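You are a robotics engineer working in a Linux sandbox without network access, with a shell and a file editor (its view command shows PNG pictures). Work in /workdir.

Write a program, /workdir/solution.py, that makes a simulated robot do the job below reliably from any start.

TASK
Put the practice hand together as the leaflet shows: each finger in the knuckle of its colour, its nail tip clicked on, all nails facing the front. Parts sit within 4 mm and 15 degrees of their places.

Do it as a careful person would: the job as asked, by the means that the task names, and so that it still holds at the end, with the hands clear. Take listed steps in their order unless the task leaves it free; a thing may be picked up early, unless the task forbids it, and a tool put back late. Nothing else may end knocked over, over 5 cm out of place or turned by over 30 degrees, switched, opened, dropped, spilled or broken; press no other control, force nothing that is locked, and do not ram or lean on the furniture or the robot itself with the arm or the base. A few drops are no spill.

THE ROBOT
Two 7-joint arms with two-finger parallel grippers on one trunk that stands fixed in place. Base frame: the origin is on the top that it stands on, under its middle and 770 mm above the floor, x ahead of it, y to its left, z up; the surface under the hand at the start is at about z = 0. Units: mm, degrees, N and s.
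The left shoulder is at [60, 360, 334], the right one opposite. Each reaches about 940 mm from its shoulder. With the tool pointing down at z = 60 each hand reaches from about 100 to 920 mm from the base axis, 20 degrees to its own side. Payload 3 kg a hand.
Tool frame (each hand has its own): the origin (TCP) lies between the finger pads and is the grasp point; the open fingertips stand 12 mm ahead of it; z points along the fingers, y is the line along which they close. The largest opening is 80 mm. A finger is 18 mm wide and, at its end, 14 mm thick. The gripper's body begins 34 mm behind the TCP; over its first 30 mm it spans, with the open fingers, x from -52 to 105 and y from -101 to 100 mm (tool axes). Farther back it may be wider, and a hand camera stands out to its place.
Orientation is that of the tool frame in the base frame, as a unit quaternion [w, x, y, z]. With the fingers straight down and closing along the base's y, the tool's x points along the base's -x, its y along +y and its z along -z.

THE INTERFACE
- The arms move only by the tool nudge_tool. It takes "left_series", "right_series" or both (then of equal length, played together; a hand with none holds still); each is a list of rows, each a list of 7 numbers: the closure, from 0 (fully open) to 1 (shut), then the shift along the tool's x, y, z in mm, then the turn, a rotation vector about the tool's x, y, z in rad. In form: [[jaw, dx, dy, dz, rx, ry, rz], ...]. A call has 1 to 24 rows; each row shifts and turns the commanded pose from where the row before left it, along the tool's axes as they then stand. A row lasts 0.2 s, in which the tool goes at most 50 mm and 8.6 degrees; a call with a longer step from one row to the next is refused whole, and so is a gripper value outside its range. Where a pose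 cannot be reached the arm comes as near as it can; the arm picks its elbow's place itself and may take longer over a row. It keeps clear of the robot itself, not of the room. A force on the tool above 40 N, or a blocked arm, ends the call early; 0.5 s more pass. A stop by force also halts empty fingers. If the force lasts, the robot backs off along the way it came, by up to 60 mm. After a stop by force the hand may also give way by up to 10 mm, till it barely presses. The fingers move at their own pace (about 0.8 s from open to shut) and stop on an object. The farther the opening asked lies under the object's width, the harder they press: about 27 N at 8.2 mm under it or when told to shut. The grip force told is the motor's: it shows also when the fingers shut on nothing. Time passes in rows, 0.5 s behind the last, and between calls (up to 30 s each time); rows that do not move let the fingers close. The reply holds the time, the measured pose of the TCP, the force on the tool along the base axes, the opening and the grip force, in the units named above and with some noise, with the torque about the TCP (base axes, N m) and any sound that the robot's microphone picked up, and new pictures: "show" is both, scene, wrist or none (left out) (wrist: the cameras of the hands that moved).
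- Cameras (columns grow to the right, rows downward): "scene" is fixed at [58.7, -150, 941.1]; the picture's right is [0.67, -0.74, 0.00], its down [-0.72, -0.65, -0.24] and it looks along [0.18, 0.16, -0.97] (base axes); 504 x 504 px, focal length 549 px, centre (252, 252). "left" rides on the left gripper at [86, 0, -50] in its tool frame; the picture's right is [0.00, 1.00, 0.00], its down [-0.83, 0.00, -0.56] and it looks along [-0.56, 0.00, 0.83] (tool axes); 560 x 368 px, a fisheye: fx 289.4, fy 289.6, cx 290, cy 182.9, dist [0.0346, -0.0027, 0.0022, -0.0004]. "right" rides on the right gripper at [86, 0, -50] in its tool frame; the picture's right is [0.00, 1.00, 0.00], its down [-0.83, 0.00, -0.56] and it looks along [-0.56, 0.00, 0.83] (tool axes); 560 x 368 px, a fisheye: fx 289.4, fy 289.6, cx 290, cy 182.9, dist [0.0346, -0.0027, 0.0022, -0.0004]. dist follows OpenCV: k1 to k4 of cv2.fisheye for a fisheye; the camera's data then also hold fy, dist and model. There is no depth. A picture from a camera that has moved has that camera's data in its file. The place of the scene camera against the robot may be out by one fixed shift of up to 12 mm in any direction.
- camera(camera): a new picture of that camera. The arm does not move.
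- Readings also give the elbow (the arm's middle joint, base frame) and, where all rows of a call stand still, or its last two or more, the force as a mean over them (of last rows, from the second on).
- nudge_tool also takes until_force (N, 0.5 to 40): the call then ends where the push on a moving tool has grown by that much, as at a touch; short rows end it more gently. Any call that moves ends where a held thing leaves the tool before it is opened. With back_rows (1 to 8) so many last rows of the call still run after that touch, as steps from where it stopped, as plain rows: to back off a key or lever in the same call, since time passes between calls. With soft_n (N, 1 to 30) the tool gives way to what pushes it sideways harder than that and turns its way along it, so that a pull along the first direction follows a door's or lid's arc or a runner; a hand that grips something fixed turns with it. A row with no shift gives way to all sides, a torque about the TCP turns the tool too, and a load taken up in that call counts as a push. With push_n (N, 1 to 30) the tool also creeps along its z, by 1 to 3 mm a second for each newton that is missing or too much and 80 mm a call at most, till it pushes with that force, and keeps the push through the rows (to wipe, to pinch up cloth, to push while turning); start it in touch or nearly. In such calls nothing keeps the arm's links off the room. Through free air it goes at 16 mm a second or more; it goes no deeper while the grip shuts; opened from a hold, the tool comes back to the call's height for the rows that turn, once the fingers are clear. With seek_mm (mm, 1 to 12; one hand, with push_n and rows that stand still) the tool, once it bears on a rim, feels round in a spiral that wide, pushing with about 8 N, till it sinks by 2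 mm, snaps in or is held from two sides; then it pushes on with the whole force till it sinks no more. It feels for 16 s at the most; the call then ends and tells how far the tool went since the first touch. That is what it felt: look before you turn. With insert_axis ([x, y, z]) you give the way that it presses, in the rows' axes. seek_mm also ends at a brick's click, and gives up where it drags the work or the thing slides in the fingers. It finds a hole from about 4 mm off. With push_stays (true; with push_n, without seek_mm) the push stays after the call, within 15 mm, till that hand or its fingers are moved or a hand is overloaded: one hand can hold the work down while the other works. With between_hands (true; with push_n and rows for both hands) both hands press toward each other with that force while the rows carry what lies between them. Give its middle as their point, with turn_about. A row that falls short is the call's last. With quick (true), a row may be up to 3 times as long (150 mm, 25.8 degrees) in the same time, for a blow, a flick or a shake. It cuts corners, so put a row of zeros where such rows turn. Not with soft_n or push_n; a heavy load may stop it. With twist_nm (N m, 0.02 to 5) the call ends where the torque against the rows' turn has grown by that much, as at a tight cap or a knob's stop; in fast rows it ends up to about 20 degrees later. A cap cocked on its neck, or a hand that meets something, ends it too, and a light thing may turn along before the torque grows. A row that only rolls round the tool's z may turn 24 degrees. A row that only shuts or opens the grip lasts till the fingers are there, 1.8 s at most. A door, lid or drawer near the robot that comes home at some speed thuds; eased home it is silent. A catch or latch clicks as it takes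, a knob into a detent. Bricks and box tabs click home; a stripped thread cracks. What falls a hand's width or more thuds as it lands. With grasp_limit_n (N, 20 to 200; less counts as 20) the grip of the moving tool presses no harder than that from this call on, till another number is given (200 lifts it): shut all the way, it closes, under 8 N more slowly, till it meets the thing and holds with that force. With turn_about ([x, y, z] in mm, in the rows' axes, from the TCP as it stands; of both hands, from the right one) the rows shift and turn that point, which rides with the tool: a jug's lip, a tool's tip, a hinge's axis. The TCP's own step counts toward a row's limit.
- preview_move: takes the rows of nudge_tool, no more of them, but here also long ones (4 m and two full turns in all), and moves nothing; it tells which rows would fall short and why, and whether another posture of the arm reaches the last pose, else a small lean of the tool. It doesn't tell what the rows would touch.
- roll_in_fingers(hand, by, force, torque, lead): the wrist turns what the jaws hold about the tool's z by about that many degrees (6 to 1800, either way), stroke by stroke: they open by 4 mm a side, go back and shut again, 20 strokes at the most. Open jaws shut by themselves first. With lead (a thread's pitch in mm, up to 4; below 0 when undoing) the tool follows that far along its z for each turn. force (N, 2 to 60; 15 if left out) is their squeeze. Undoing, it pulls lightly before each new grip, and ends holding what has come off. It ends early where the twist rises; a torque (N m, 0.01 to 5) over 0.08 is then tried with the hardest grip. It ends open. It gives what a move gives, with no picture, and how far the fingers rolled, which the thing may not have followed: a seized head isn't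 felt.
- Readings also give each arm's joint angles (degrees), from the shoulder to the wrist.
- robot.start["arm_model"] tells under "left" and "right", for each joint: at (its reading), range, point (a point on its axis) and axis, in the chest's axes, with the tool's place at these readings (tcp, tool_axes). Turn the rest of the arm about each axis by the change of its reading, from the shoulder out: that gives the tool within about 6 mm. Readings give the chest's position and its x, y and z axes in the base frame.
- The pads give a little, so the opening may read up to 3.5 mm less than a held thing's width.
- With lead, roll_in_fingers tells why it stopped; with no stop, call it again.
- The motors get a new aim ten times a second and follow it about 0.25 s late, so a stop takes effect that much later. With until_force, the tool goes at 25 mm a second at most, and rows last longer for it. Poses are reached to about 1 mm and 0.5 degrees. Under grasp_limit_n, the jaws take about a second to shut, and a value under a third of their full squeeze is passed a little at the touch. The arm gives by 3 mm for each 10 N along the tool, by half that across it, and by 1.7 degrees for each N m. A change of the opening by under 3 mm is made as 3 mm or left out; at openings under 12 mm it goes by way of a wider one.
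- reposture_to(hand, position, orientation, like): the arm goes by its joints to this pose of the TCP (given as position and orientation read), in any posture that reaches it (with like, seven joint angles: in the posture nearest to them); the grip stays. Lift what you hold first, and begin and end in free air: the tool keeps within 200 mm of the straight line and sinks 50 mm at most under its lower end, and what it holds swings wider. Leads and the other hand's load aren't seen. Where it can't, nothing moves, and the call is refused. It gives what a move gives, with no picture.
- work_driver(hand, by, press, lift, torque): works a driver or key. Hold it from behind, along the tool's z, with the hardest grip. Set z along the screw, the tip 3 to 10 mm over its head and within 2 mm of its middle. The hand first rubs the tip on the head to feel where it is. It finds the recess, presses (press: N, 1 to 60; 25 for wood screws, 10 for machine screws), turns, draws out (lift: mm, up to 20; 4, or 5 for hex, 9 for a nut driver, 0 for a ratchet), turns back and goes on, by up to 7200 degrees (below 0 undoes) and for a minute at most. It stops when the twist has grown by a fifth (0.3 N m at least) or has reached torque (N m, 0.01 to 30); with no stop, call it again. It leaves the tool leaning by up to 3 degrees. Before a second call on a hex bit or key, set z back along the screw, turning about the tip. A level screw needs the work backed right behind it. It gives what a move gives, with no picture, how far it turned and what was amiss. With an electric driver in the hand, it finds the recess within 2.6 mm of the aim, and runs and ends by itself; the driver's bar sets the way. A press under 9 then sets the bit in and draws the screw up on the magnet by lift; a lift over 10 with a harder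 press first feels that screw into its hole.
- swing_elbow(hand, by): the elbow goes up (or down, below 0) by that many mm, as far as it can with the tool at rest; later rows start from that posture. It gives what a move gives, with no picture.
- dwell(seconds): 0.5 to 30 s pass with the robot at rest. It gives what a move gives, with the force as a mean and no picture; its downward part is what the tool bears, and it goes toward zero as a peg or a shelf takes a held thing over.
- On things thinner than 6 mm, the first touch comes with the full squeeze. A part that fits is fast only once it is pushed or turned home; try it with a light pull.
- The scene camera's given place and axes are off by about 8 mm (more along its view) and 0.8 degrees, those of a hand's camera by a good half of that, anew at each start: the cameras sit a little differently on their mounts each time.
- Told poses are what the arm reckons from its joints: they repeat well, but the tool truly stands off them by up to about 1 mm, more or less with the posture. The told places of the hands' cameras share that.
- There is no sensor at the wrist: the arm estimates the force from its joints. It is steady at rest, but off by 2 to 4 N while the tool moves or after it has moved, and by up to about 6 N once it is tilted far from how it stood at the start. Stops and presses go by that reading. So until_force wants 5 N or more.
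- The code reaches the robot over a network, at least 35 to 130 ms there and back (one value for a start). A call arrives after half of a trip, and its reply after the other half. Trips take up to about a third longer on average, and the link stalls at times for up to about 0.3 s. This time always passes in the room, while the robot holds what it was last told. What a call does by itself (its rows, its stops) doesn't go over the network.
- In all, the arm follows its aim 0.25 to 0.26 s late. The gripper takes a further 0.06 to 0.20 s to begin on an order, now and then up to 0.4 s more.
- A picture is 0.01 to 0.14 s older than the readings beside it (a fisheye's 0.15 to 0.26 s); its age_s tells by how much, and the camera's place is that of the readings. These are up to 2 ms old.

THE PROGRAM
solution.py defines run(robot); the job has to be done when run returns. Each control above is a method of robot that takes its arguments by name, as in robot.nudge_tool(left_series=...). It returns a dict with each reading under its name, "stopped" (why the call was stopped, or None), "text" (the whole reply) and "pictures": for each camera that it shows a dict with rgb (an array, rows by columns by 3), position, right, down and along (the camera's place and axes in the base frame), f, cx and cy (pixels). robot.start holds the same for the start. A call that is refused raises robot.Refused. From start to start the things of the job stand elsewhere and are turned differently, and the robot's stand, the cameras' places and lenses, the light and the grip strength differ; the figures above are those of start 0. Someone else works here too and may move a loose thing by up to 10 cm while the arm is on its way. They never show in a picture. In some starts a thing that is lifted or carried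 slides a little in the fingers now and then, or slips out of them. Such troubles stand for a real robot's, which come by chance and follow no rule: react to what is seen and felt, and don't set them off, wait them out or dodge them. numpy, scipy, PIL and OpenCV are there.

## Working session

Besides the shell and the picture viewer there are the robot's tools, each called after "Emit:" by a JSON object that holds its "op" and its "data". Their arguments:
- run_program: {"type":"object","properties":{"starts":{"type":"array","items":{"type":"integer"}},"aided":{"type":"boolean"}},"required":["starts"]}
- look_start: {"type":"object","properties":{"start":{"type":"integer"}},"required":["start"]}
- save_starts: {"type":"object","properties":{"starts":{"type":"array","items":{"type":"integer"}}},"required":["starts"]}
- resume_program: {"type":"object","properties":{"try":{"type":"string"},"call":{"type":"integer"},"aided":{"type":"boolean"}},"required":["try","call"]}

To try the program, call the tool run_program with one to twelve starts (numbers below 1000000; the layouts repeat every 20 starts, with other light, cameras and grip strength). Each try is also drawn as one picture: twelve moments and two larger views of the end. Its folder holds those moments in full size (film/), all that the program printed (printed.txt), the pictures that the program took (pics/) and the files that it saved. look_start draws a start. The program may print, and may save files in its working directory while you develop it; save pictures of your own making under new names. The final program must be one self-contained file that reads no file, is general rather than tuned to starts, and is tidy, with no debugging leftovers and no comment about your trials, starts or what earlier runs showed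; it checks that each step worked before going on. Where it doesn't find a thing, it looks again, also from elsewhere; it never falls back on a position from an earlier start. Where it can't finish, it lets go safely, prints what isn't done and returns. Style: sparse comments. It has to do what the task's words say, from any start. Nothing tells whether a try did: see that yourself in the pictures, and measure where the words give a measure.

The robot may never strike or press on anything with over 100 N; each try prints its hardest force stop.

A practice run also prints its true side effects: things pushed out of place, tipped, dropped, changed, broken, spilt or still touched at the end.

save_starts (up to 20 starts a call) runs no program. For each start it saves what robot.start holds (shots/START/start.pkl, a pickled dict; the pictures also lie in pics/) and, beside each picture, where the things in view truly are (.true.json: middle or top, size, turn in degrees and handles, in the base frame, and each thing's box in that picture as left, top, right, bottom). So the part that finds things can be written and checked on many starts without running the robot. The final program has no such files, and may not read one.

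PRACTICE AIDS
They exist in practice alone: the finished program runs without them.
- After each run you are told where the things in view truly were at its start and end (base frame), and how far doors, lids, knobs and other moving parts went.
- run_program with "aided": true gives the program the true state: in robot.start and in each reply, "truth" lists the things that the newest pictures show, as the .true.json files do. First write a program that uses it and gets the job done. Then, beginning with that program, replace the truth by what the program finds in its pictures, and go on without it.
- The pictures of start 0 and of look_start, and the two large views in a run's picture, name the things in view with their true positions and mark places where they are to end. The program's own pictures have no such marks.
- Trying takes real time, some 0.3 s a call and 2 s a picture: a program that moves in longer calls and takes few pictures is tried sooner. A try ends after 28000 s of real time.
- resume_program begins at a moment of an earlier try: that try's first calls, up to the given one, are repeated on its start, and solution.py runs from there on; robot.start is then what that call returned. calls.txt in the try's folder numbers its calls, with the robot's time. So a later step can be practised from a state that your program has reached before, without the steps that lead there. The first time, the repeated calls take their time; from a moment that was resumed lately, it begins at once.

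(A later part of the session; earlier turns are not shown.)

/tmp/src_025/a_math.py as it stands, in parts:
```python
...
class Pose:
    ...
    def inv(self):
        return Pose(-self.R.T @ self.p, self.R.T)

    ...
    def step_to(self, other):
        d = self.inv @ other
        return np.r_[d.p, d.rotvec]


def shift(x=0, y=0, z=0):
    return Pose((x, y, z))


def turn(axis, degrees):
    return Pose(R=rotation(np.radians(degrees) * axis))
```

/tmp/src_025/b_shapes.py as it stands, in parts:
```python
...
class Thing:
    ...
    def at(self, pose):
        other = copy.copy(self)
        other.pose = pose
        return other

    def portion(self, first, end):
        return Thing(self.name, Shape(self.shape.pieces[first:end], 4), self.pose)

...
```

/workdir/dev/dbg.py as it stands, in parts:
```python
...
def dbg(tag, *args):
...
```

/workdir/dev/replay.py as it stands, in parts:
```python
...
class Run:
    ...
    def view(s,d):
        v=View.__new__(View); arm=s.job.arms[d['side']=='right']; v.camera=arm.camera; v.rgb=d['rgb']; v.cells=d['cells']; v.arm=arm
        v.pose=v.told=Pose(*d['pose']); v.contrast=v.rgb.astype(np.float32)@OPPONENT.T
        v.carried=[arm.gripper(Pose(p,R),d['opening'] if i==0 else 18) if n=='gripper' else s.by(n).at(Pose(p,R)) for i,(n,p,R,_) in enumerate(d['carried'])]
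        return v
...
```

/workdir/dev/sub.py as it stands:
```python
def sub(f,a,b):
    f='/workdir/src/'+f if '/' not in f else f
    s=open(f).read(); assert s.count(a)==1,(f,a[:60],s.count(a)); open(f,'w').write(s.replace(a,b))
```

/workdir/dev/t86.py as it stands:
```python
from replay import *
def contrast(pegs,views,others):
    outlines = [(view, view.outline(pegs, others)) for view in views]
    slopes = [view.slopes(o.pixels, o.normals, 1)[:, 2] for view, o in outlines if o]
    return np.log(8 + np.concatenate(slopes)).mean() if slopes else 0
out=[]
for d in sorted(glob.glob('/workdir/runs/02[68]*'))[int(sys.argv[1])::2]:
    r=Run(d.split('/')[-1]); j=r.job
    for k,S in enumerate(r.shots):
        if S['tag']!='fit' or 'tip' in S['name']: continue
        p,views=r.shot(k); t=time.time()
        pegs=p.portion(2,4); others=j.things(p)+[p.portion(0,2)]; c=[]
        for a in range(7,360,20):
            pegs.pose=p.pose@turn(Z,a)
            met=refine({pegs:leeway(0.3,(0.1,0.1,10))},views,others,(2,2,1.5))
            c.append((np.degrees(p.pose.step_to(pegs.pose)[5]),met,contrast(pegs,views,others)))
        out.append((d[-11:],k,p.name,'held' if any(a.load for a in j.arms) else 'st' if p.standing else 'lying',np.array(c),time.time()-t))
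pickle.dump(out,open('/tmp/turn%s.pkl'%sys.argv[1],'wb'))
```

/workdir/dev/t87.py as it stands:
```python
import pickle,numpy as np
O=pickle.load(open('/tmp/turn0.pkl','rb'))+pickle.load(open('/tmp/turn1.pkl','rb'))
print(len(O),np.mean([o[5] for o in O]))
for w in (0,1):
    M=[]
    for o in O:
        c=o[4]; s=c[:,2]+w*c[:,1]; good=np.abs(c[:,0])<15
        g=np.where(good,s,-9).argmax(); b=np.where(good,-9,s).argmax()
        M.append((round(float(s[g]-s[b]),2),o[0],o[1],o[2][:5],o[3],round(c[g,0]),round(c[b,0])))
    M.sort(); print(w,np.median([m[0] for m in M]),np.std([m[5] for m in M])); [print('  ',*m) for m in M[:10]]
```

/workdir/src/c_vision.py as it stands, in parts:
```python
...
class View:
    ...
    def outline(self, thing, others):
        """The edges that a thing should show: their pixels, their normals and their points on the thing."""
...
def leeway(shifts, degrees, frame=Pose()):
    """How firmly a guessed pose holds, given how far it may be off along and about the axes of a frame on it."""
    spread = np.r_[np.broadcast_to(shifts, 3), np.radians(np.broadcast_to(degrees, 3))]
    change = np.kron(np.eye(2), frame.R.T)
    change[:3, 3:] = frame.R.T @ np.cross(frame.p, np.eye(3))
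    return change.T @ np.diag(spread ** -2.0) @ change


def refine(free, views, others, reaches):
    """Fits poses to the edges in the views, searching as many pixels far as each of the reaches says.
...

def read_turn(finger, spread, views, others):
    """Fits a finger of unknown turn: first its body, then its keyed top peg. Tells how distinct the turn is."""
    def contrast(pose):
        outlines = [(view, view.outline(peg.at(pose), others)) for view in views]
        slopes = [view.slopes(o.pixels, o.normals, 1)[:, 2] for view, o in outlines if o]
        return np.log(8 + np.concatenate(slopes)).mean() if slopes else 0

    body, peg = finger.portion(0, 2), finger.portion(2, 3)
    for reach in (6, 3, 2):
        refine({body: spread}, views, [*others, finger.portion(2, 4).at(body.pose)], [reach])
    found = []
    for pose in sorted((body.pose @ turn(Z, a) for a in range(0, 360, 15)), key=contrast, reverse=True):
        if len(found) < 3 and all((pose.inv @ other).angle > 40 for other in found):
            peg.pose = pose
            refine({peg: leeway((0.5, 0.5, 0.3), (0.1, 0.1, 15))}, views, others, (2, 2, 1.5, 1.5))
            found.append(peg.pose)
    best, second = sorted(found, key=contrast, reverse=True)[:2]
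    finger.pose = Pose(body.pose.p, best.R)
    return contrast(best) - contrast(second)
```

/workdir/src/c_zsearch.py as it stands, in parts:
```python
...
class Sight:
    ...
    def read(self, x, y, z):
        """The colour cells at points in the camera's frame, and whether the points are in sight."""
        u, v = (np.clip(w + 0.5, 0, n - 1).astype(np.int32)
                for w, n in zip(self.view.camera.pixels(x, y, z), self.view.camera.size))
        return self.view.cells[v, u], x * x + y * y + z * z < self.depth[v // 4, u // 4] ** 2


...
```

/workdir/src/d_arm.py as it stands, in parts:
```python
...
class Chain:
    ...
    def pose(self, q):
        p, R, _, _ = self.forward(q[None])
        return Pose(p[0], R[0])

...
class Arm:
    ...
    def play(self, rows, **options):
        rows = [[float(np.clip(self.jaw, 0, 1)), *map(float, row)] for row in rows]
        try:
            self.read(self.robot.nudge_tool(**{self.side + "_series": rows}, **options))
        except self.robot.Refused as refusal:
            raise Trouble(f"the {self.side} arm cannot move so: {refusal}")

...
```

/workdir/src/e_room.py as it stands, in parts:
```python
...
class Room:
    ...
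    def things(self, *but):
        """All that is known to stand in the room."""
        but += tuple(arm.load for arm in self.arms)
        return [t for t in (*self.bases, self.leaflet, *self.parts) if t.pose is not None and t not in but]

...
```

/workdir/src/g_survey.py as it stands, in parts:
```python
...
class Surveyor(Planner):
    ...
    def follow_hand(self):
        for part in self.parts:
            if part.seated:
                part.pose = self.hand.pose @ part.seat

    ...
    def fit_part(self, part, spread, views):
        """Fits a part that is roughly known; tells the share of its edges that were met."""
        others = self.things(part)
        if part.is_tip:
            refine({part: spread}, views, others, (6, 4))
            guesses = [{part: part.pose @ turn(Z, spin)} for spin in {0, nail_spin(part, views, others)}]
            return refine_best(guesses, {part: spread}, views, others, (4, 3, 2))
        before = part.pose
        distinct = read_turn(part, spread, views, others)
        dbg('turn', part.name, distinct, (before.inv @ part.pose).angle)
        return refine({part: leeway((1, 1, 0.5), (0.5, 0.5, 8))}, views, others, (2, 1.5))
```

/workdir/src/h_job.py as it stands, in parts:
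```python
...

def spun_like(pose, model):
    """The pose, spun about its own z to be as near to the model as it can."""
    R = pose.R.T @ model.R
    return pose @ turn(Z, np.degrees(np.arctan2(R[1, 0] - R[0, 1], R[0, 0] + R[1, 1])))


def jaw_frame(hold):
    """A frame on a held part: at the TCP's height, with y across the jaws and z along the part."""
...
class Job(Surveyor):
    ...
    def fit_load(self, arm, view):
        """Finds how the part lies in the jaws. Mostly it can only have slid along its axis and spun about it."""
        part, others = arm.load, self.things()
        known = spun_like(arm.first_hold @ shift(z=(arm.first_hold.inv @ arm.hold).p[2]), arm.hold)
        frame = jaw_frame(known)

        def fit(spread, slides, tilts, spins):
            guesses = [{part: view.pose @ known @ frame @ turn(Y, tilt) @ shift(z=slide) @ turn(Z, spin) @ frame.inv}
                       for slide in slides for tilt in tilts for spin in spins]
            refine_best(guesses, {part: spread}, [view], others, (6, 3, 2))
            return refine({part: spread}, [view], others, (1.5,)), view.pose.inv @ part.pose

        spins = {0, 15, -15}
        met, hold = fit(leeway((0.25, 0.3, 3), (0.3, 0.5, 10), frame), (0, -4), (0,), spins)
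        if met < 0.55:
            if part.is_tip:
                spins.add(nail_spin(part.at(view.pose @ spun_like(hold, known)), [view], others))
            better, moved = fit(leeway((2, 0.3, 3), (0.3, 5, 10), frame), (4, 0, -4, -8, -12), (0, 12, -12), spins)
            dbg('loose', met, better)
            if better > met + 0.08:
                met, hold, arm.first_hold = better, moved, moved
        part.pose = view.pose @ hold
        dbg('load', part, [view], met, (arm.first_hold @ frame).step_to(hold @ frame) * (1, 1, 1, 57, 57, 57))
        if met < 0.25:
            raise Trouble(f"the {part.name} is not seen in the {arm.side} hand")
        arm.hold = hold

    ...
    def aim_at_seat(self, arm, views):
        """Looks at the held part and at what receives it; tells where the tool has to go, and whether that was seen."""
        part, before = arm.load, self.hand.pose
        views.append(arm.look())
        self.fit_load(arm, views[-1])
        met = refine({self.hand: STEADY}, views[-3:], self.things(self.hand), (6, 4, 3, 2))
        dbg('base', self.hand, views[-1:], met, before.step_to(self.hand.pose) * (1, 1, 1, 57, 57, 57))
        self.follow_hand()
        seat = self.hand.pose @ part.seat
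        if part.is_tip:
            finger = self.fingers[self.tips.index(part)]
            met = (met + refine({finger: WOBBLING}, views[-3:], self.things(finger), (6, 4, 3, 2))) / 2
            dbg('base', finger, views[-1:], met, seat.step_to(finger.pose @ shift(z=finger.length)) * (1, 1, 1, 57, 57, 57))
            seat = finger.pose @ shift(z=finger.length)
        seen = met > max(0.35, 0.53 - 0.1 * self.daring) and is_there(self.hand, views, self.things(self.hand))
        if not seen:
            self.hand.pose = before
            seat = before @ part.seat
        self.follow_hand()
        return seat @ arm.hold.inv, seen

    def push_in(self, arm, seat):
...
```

```bash
cd /workdir/dev && sed -i 's/pegs=p.portion(2,4); others=j.things(p)+\[p.portion(0,2)\]/pegs=p.portion(2,3); others=j.things(p)/; s/leeway(0.3,(0.1,0.1,10))/leeway((0.5,0.5,0.3),(0.1,0.1,15))/' t86.py && (python3 t86.py 0 & python3 t86.py 1; wait); python3 t87.py
```

```text
113 0.41887525963572275
0 0.28 3.021628252026556
   -0.1 026_start21 37 thumb lying -14 -74
   -0.08 026_start22 37 thumb lying -8 -130
   -0.08 028_start32 73 thumb lying -14 67
   -0.02 026_start24 41 thumb lying 1 26
   0.02 026_start26 37 thumb lying -7 -35
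   0.02 028_start25 37 thumb lying 0 -39
   0.03 028_start25 41 thumb lying 5 -49
   0.06 028_start25 44 thumb held -4 109
   0.06 028_start27 39 thumb st 0 49
   0.07 028_start30 1 middl st 0 -59
1 0.47 2.992720957546173
   -0.12 026_start21 37 thumb lying -14 -134
   -0.1 026_start22 37 thumb lying -8 -130
   -0.1 028_start32 73 thumb lying -14 67
   -0.03 026_start24 41 thumb lying 1 26
   -0.02 026_start26 37 thumb lying 5 86
   0.05 028_start25 37 thumb lying 0 -39
   0.05 028_start25 44 thumb held -4 109
   0.06 026_start26 39 thumb held 1 17
   0.06 028_start25 41 thumb lying 5 -49
   0.09 028_start27 39 thumb st 0 49
```

```bash
cd /workdir/dev && python3 - <<'EOF'
from sub import sub
s=open('../src/c_vision.py').read()
a=s.index('def read_turn')
s=s[:a]+'''def read_turn(pegs, views, others, spins, doubt=0.0):
    """The spin of a finger's keyed pegs that fits best, as a pose. With doubt, a change needs that much more evidence."""
    given, found = pegs.pose, []
    for spin in spins:
        pegs.pose = given @ turn(Z, spin)
        met = refine({pegs: leeway((0.5, 0.5, 0.3), (0.1, 0.1, 15))}, views, others, (2, 2, 1.5))
        outlines = [(view, view.outline(pegs, others)) for view in views]
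        slopes = np.concatenate([[0]] + [view.slopes(o.pixels, o.normals, 1)[:, 2] for view, o in outlines if o])
        change = (given.inv @ pegs.pose).angle
        found.append((met + np.log(8 + slopes).mean() - doubt * ((change > 8) + change / 40), pegs.pose))
    return spun_like(given, max(found, key=lambda result: result[0])[1])
'''
open('../src/c_vision.py','w').write(s)
sl='''def spun_like(pose, model):
    """The pose, spun about its own z to be as near to the model as it can."""
    R = pose.R.T @ model.R
    return pose @ turn(Z, np.degrees(np.arctan2(R[1, 0] - R[0, 1], R[0, 0] + R[1, 1])))


'''
sub('h_job.py',sl,'')
s=open('../src/a_math.py').read().rstrip('\n')+'''


def spin_to(pose, model):
    """The degrees that a pose has to spin about its own z to be as near to the model as it can."""
    R = pose.R.T @ model.R
    return np.degrees(np.arctan2(R[1, 0] - R[0, 1], R[0, 0] + R[1, 1]))


def spun_like(pose, model):
    return pose @ turn(Z, spin_to(pose, model))

'''
open('../src/a_math.py','w').write(s)
sub('g_survey.py','''        before = part.pose
        distinct = read_turn(part, spread, views, others)
        dbg('turn', part.name, distinct, (before.inv @ part.pose).angle)
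''','''        body = part.portion(0, 2)
        for reach in (6, 3, 2):
            refine({body: spread}, views, [*others, part.portion(2, 4).at(body.pose)], [reach])
        part.pose = read_turn(part.portion(2, 3).at(body.pose), views, others, range(0, 360, 20))
''')
sub('h_job.py','''            return refine({part: spread}, [view], others, (1.5,)), view.pose.inv @ part.pose

        spins = {0, 15, -15}
''','''            if not part.is_tip:
                pegs = part.portion(2, 4).at(spun_like(part.pose, view.pose @ known))
                part.pose = read_turn(pegs, [view], [*others, part.portion(0, 2)], range(-42, 43, 14), 0.15)
            return refine({part: spread}, [view], others, (2, 1.5)), view.pose.inv @ part.pose

        spins = {0, 15, -15} if part.is_tip else {0}
''')
sub('h_job.py','''        part.pose = view.pose @ hold
        dbg('load',''','''        if abs(spin_to(hold, known)) < 8:
            hold = hold @ turn(Z, spin_to(hold, known) / 2)
        part.pose = view.pose @ hold
        dbg('load',''')
sub('h_job.py','''            seat = finger.pose @ shift(z=finger.length)
''','''            seat = finger.pose @ shift(z=finger.length)
        else:
            first = 3 + 3 * self.fingers.index(part)
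            socket, others = self.hand.portion(first, first + 3), [self.hand.portion(0, 3), *self.things(self.hand)]
            local = refine({socket: leeway((1, 1, 0.02), 0.02, part.seat)}, views[-3:], others, (3, 2, 1.5))
            dbg('socket', local, seat.step_to(socket.pose @ part.seat)[:3])
            met, seat = (met + local) / 2, socket.pose @ part.seat
''')
EOF
cat > e26.py <<'EOF'
FROM = ('028_start28', 8)
def SETUP(job):
    def work():
        arm = job.arms[1]; part = arm.load
        job.surveyed = True; job.follow_hand()
        seat = job.hand.pose @ part.seat
        def show(tag):
            print(tag, seat.inv((arm.pose @ arm.hold).p), arm.force, arm.stopped, [l for l in arm.text.split('\n') if ':' not in l[:22]][:6], file=_LOG, flush=True)
        show('start')
        arm.play(np.zeros((2, 6)), push_n=9, seek_mm=2.5); show('seek')
        print(arm.text[:1500], file=_LOG)
        arm.play(np.zeros((2, 6))); show('still')
        arm.play([[0, 0, -2, 0, 0, 0]]); show('up 2')
    job.work = work
EOF
cd ..; sh dev/build.sh dev/dbg.py dev/e26.py
```

```text
(no output)
```

Emit:
{"op": "resume_program", "data": {"try": "028_start28", "call": 113}}

```text
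start 28: the program ran to its end; ended at 197 s after 3 calls; force stops 0; side effects: wj middle is still touched; picture: runs/032_start28/film.png
truly, at the start (base frame, mm): practice hand middle [271.0, -33.0, 66.0], turned -93.0 degrees; practice thumb middle [212.0, 362.0, 10.0], turned 180.0 degrees; practice index finger middle [341.0, 171.0, 40.0], turned -105.0 degrees; practice middle finger middle [269.0, 249.0, 45.0], turned -77.0 degrees; practice ring finger middle [336.0, 226.0, 42.0], turned -60.0 degrees; practice little finger middle [274.0, 193.0, 34.0], turned -95.0 degrees; red nail tip middle [228.0, -207.0, 21.0], turned -153.0 degrees; yellow nail tip middle [301.0, -235.0, 31.0], turned -86.0 degrees; green nail tip middle [234.0, -257.0, 31.0], turned -74.0 degrees; blue nail tip middle [301.0, -196.0, 20.0], turned 20.0 degrees; purple nail tip middle [282.0, -280.0, 20.0], turned -28.0 degrees; practice hand leaflet middle [621.0, -55.0, 133.0], turned -89.0 degrees; finger block middle [307.0, 224.0, 10.0], turned -85.0 degrees; nail tip board middle [272.0, -232.0, 9.0], turned -96.0 degrees
truly, at the end (base frame, mm): practice hand middle [271.0, -33.0, 66.0], turned -93.0 degrees; practice thumb middle [212.0, 362.0, 10.0], turned 180.0 degrees; practice index finger middle [341.0, 171.0, 40.0], turned -105.0 degrees; practice middle finger middle [272.0, -22.0, 158.0], turned -92.0 degrees; practice ring finger middle [336.0, 226.0, 42.0], turned -60.0 degrees; practice little finger middle [274.0, 193.0, 34.0], turned -95.0 degrees; red nail tip middle [228.0, -207.0, 21.0], turned -153.0 degrees; yellow nail tip middle [301.0, -235.0, 31.0], turned -86.0 degrees; green nail tip middle [234.0, -257.0, 31.0],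 turned -74.0 degrees; blue nail tip middle [301.0, -196.0, 20.0], turned 20.0 degrees; purple nail tip middle [282.0, -280.0, 20.0], turned -28.0 degrees; nail tip board middle [272.0, -232.0, 9.0], turned -96.0 degrees; finger block middle [307.0, 224.0, 10.0], turned -85.0 degrees; practice hand leaflet middle [621.0, -55.0, 133.0], turned -89.0 degrees
```

```bash
cd /workdir && cat runs/032_start28/log.txt | tail -40
```

```text
start [-0.71  0.51 13.6 ] [ 1.  -0.1  0.5] stopped in row 3 (right hand): the force on the tool changed by as much as was asked; the commanded pose now lies on the row's line, as far along as the tool got ["right joints allow a turn about the tool's z of: [130.0, -210.0]", "stopped in row 3 (right hand): the force on the tool changed by as much as was asked; the commanded pose now lies on the row's line, as far along as the tool got"]
c1 t195 r69   !nudge_tool stopped in row 2 (right hand): it sank and bears again, or is held from two sides; the commanded pose is now the measured one []
seek [-0.02  0.23  0.8 ] [ 0.  -1.2  2.2] stopped in row 2 (right hand): it sank and bears again, or is held from two sides; the commanded pose is now the measured one ["right joints allow a turn about the tool's z of: [130.0, -210.0]", 'the right tool went since the first touch: [-0.6, -0.8, -12.6]', 'stopped in row 2 (right hand): it sank and bears again, or is held from two sides; the commanded pose is now the measured one']
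clock: 195.2
left_position: [487.0, 572.9, 551.8]
left_orientation: [0.135, 0.105, 0.975, -0.141]
left_force: [0.9, -2.0, 0.0]
left_mean force: [0.91, -1.92, -0.11]
left_ft_torque: [0.2, 0.17, 0.06]
left_opening: 80.0
left_finger_force: 0.2
left_joint angles: [31.3, -29.2, -50.5, 106.4, -1.1, 84.8, -29.1]
left_elbow: [1.0, 471.1, 635.9]
right_position: [272.0, -22.8, 183.3]
right_orientation: [-0.003, -0.549, 0.836, 0.0]
right_force: [0.0, -1.2, 2.2]
right_mean force: [-0.81, -1.41, 6.33]
right_ft_torque: [0.24, 0.03, 0.1]
right_opening: 17.1
right_finger_force: 25.1
right_joint angles: [59.2, -10.2, -1.5, 155.5, -0.1, 34.9, -8.7]
right_elbow: [75.0, -339.0, 659.9]
right joints allow a turn about the tool's z of: [130.0, -210.0]
the right tool went since the first touch: [-0.6, -0.8, -12.6]
chest position: [0.2, -0.1, 334.0]
chest axes: [[1.0, 0.0, 0.0], [0.0, 1.0, 0.0], [0.0, 0.0, 1.0]]
stopped in row 2 (right hand): it sank and bears again, or is held from two sides; the commanded pose is now the measured one
still [-0.26  0.25  0.8 ] [ 0.2 -1.2  1.4] None ["right joints allow a turn about the tool's z of: [130.0, -210.0]"]
up 2 [-0.56  0.13  2.9 ] [ 0.6 -0.1  0.9] None ["right joints allow a turn about the tool's z of: [130.0, -210.0]"]
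c3 t197 r70 end
```

```bash
cd /workdir && wc -l src/* dev/dbg.py && cat src/h_job.py
```

```text
   81 src/a_math.py
  236 src/b_shapes.py
  257 src/c_vision.py
  170 src/c_zsearch.py
  209 src/d_arm.py
  180 src/e_room.py
  191 src/f_plan.py
  165 src/g_survey.py
  296 src/h_job.py
  116 dev/dbg.py
 1901 total


# The job.

TOUCH = 6
FINGER_PUSHES, TIP_PUSHES = [(TOUCH, 5), (14, 7)], [(18, 5), (26, 9)]
PECKS = [(0, 0, 0), (0, 0, 0), (0, 0, 9), (0, 0, -9), (1, 0, 0), (-1, 0, 0), (0, 1, 0), (0, -1, 0)]


def jaw_frame(hold):
    """A frame on a held part: at the TCP's height, with y across the jaws and z along the part."""
    across = unit(hold.R[1] * (1, 1, 0))
    return Pose(hold.inv.p * Z, np.c_[np.cross(across, Z), across, Z])


def settled(hold):
    """How a part comes to lie when the jaws shut on it: midway between them, and flat on both."""
    frame, along = jaw_frame(hold), unit(hold.R[:, 2] * (1, 0, 1))
    return Pose(hold(frame.p) * (1, 0, 1), np.c_[np.cross(Y, along), Y, along]) @ frame.inv


class Job(Surveyor):
    def work(self):
        for arm in self.arms:
            arm.line(Pose(arm.aim.p + (-40, 0, max(0, 380 - arm.aim.p[2])), arm.aim.R))
        self.assemble()
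        self.finish()

    def assemble(self):
        for _ in range(120):
            try:
                if not self.surveyed:
                    self.retreat()
                    self.survey()
                if not self.step():
                    return
            except Trouble as trouble:
                print(trouble)
                dbg('trouble', self)
                self.surveyed = False
                self.daring += 0.5
            if self.daring > 4:
                return

    def step(self):
        """Does the next thing to do; tells whether there was one."""
        for arm in self.arms:
            if arm.load:
                self.insert(arm) if arm.hold.R[2, 2] < -0.9 else self.hand_over(arm)
                return True
        due = [f for f in self.fingers if not f.seated] or [t for t in self.tips if not t.seated]
        if not due:
            return self.inspect()
        due = sorted((part for part in due if part.pose), key=lambda part: part.is_tip and not part.standing)
        for part in due:
            pick = self.plan(part)
            if pick:
                self.fetch(part, pick)
                return True
        for part in due:
            if self.relocate(part):
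                return True
        raise Trouble("no part that is due can be found and reached")

    def fetch(self, part, pick, snug=True):
        arm, (high, hover, _) = pick.route.arm, pick.route.poses
        dbg('fetch', part.name, arm.side, pick.cost, part.standing)
        self.take_over(pick.route)
        arm.jaws(pick.grasp.opening)
        planned, views = part.pose, [arm.look()]
        if not is_there(part, views, self.things(part)):
            raise Trouble(f"the {part.name} is not where it was")
        arm.go(hover, until_force=15)
        views.append(arm.look())
        met = self.fit_part(part, resting(part), views)
        dbg('fit', part, views, met, planned.step_to(part.pose) * (1, 1, 1, 57, 57, 57))
        if met < 0.3:
            raise Trouble(f"the {part.name} is not as it was")
        tool = (part.pose if part.standing else spun_like(part.pose, planned)) @ pick.grasp.pose
        change = (planned @ pick.grasp.pose).inv @ tool
        if norm(change.p) < 4 and change.angle < 20:
            self.grip(arm, part, tool, snug)
            arm.load = part
            arm.go(backed(tool, HOVER), 8, settle=0)
        arm.go(high)
        if arm.load and snug:
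            self.fit_load(arm, arm.look())
        return bool(arm.load)

    def grip(self, arm, part, tool, snug=True):
        arm.go(arm.line_up(tool, (HOVER - 5, HOVER - 10), np.zeros(3)), 3, until_force=TOUCH + 2)
        arm.jaws(0)
        dbg('grip', arm.opening - 2 * part.radius, arm.pose.step_to(tool)[:3], arm.force)
        if arm.opening < 2 * part.radius - 4 or snug and arm.opening > 2 * part.radius + 2:
            raise Trouble(f"the {part.name} is not well between the jaws")
        arm.hold = arm.first_hold = settled(arm.pose.inv @ part.pose) if snug else arm.pose.inv @ part.pose

    def fit_load(self, arm, view):
        """Finds how the part lies in the jaws. Mostly it can only have slid along its axis and spun about it."""
        part, others = arm.load, self.things()
        known = spun_like(arm.first_hold @ shift(z=(arm.first_hold.inv @ arm.hold).p[2]), arm.hold)
        frame = jaw_frame(known)

        def fit(spread, slides, tilts, spins):
            guesses = [{part: view.pose @ known @ frame @ turn(Y, tilt) @ shift(z=slide) @ turn(Z, spin) @ frame.inv}
                       for slide in slides for tilt in tilts for spin in spins]
            refine_best(guesses, {part: spread}, [view], others, (6, 3, 2))
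            if not part.is_tip:
                pegs = part.portion(2, 4).at(spun_like(part.pose, view.pose @ known))
                part.pose = read_turn(pegs, [view], [*others, part.portion(0, 2)], range(-42, 43, 14), 0.15)
            return refine({part: spread}, [view], others, (2, 1.5)), view.pose.inv @ part.pose

        spins = {0, 15, -15} if part.is_tip else {0}
        met, hold = fit(leeway((0.25, 0.3, 3), (0.3, 0.5, 10), frame), (0, -4), (0,), spins)
        if met < 0.55:
            if part.is_tip:
                spins.add(nail_spin(part.at(view.pose @ spun_like(hold, known)), [view], others))
            better, moved = fit(leeway((2, 0.3, 3), (0.3, 5, 10), frame), (4, 0, -4, -8, -12), (0, 12, -12), spins)
            dbg('loose', met, better)
            if better > met + 0.08:
                met, hold, arm.first_hold = better, moved, moved
        if abs(spin_to(hold, known)) < 8:
            hold = hold @ turn(Z, spin_to(hold, known) / 2)
        part.pose = view.pose @ hold
        dbg('load', part, [view], met, (arm.first_hold @ frame).step_to(hold @ frame) * (1, 1, 1, 57, 57, 57))
        if met < 0.25:
            raise Trouble(f"the {part.name} is not seen in the {arm.side} hand")
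        arm.hold = hold

    def hand_over(self, giver):
        part, taker = giver.load, self.other(giver)
        plan = self.plan_handover(giver, part, giver.hold)
        if not plan:
            return self.set_down(giver)
        dbg('handover', part.name, plan.cost, plan.giving.poses[-1].p, plan.taking.poses[-1].p)
        self.take_over(plan.giving)
        giver.go(plan.giving.poses[-1])
        self.travel(plan.taking)
        taker.jaws(plan.grasp.opening)
        views = [taker.look()]
        taker.go(plan.taking.poses[1])
        views.append(taker.look())
        part.pose = giver.pose @ giver.hold
        for view in views:
            view.carried.append(giver.gripper())
        met = self.fit_part(part, leeway(2, (1.5, 1.5, 15)), views)
        dbg('fit', part, views, met, (giver.pose @ giver.hold).step_to(part.pose) * (1, 1, 1, 57, 57, 57))
        if met < 0.3:
            raise Trouble(f"the {part.name} is not seen in the {giver.side} hand")
        giver.hold = giver.first_hold = spun_like(giver.hold, giver.pose.inv @ part.pose)
        tool = part.pose @ plan.grasp.pose
        if (plan.taking.poses[-1].inv @ tool).angle > 10:
            return taker.go(plan.taking.poses[0])
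        self.grip(taker, part, tool)
        giver.load, taker.load = None, part
        giver.jaws(2 * part.radius + JAW_ROOM)
        giver.go(plan.giving.poses[0])
        self.fit_load(taker, taker.look())

    def insert(self, arm):
        part = arm.load
        grasp = Grasp(0, arm.hold.inv, 2 * part.radius + JAW_ROOM)
        route = self.place_route(arm, part, grasp)
        if not route:
            return self.set_down(arm)
        self.take_over(route)
        views = []
        for height in (20, 7):
            tool, seen = self.aim_at_seat(arm, views)
            if not seen:
                raise Trouble(f"the place of the {part.name} is not where it was")
            arm.go(backed(tool, part.travel + height), 2 * height, until_force=15)
        for x, y, spin in PECKS:
            tool, _ = self.aim_at_seat(arm, views)
            if self.push_in(arm, tool @ arm.hold @ shift(x, y) @ turn(Z, spin)):
                break
            views = []
        else:
            if not self.daring:
                raise Trouble(f"the {part.name} does not go in")
            arm.go(backed(arm.aim, HOVER), 12)
            return self.set_down(arm)
        arm.jaws(grasp.opening)
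        arm.load, part.seated, self.daring = None, True, 0.0
        self.follow_hand()
        arm.go(backed(arm.aim, HOVER), 12)
        view = arm.look()
        dbg('seated', part, [view])
        if not is_there(part, [view], self.things(part)):
            raise Trouble(f"the {part.name} is not seen in its place")
        self.rise(arm)

    def aim_at_seat(self, arm, views):
        """Looks at the held part and at what receives it; tells where the tool has to go, and whether that was seen."""
        part, before = arm.load, self.hand.pose
        views.append(arm.look())
        self.fit_load(arm, views[-1])
        met = refine({self.hand: STEADY}, views[-3:], self.things(self.hand), (6, 4, 3, 2))
        dbg('base', self.hand, views[-1:], met, before.step_to(self.hand.pose) * (1, 1, 1, 57, 57, 57))
        self.follow_hand()
        seat = self.hand.pose @ part.seat
        if part.is_tip:
            finger = self.fingers[self.tips.index(part)]
            met = (met + refine({finger: WOBBLING}, views[-3:], self.things(finger), (6, 4, 3, 2))) / 2
            dbg('base', finger, views[-1:], met, seat.step_to(finger.pose @ shift(z=finger.length)) * (1, 1, 1, 57, 57, 57))
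            seat = finger.pose @ shift(z=finger.length)
        else:
            first = 3 + 3 * self.fingers.index(part)
            socket, others = self.hand.portion(first, first + 3), [self.hand.portion(0, 3), *self.things(self.hand)]
            local = refine({socket: leeway((1, 1, 0.02), 0.02, part.seat)}, views[-3:], others, (3, 2, 1.5))
            dbg('socket', local, seat.step_to(socket.pose @ part.seat)[:3])
            met, seat = (met + local) / 2, socket.pose @ part.seat
        seen = met > max(0.35, 0.53 - 0.1 * self.daring) and is_there(self.hand, views, self.things(self.hand))
        if not seen:
            self.hand.pose = before
            seat = before @ part.seat
        self.follow_hand()
        return seat @ arm.hold.inv, seen

    def push_in(self, arm, seat):
        """Lowers the held part to its seat; if it does not go home, lifts it off again."""
        def short():
            return seat.inv((arm.pose @ arm.hold).p)[2]

        part, tool = arm.load, seat @ arm.hold.inv
        foot = arm.hold((0, 0, 0 if part.is_tip else -ROOT_PEG))
        aim = arm.line_up(tool, [part.travel + height for height in (5, 3, 1.2)], foot)
        for force, depth in TIP_PUSHES if part.is_tip else FINGER_PUSHES:
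            arm.line(backed(aim, -depth), 1.2, until_force=force)
            home = "snap" in arm.text if part.is_tip else short() < 3
            if not home and force > TOUCH:
                self.fit_load(arm, arm.look())
            dbg('down', short(), arm.pose.step_to(tool) * (1, 1, 1, 57, 57, 57), arm.force, home)
            if home or short() > part.travel - 2:
                break
        home = home or short() < 1
        arm.go(backed(aim, arm.pose.step_to(tool)[2] + (0 if home else part.travel + 6 - short())), 4)
        return home

    def relocate(self, part):
        """Moves a part that cannot be taken as it lies into the open."""
        grasps = axial_grasps(part, part.deep_hold) if part.standing else moving_grasps(part)
        for pick in self.picks(part, grasps)[:4]:
            if next(self.clearings(pick.route.arm, part, pick.grasp), None):
                if self.fetch(part, pick, snug=False):
                    self.set_down(pick.route.arm)
                return True
        return False

    def set_down(self, arm):
        """Puts the held part on the table, in the open."""
        part, grasp = arm.load, Grasp(0, arm.hold.inv, min(80, arm.opening + JAW_ROOM))
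        routes = list(itertools.islice(self.clearings(arm, part, grasp), 8))
        if not routes:
            raise Trouble(f"there is no room to put the {part.name} down")
        route = next((route for route in routes if self.plan(part.at(route.poses[-1] @ arm.hold))), routes[0])
        dbg('set down', part.name, route.poses[-1].p)
        high, hover, tool = route.poses
        self.take_over(route)
        arm.go(hover, until_force=15)
        arm.line(backed(tool, -1), 3, until_force=TOUCH)
        arm.jaws(grasp.opening)
        arm.load, part.pose = None, arm.pose @ arm.hold
        self.daring += 0.5
        arm.go(hover, 8, settle=0)
        arm.go(high)
        self.locate_parts([part], self.look_at([part.centre], 190))

    def inspect(self):
        """Checks all seats once more; tells whether work is left."""
        routes = self.viewpoints(self.hand.pose((0, 0, 160)), 220, across=self.hand.pose.R[:, 0])
        self.locate_parts(self.parts, self.tour(routes))
        return not all(part.seated for part in self.parts)

    def retreat(self):
        for arm in self.arms:
            if not arm.load:
                arm.jaws(max(32, min(80, arm.opening + JAW_ROOM * (arm.jaw == 1))))
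            if np.abs(arm.q - REST).max() > 0.2 and arm.aim.p[2] < 350:
                arm.line(backed(arm.aim, HOVER), 12)

    def finish(self):
        try:
            self.retreat()
            for arm in self.arms:
                if arm.load:
                    self.set_down(arm)
        except Trouble as trouble:
            print(trouble)
        self.park_both()
        left = [part.name for part in self.parts if not part.seated]
        print("not in place: " + ", ".join(left) if left else "the practice hand is complete")


def run(robot):
    Job(robot).work()
```

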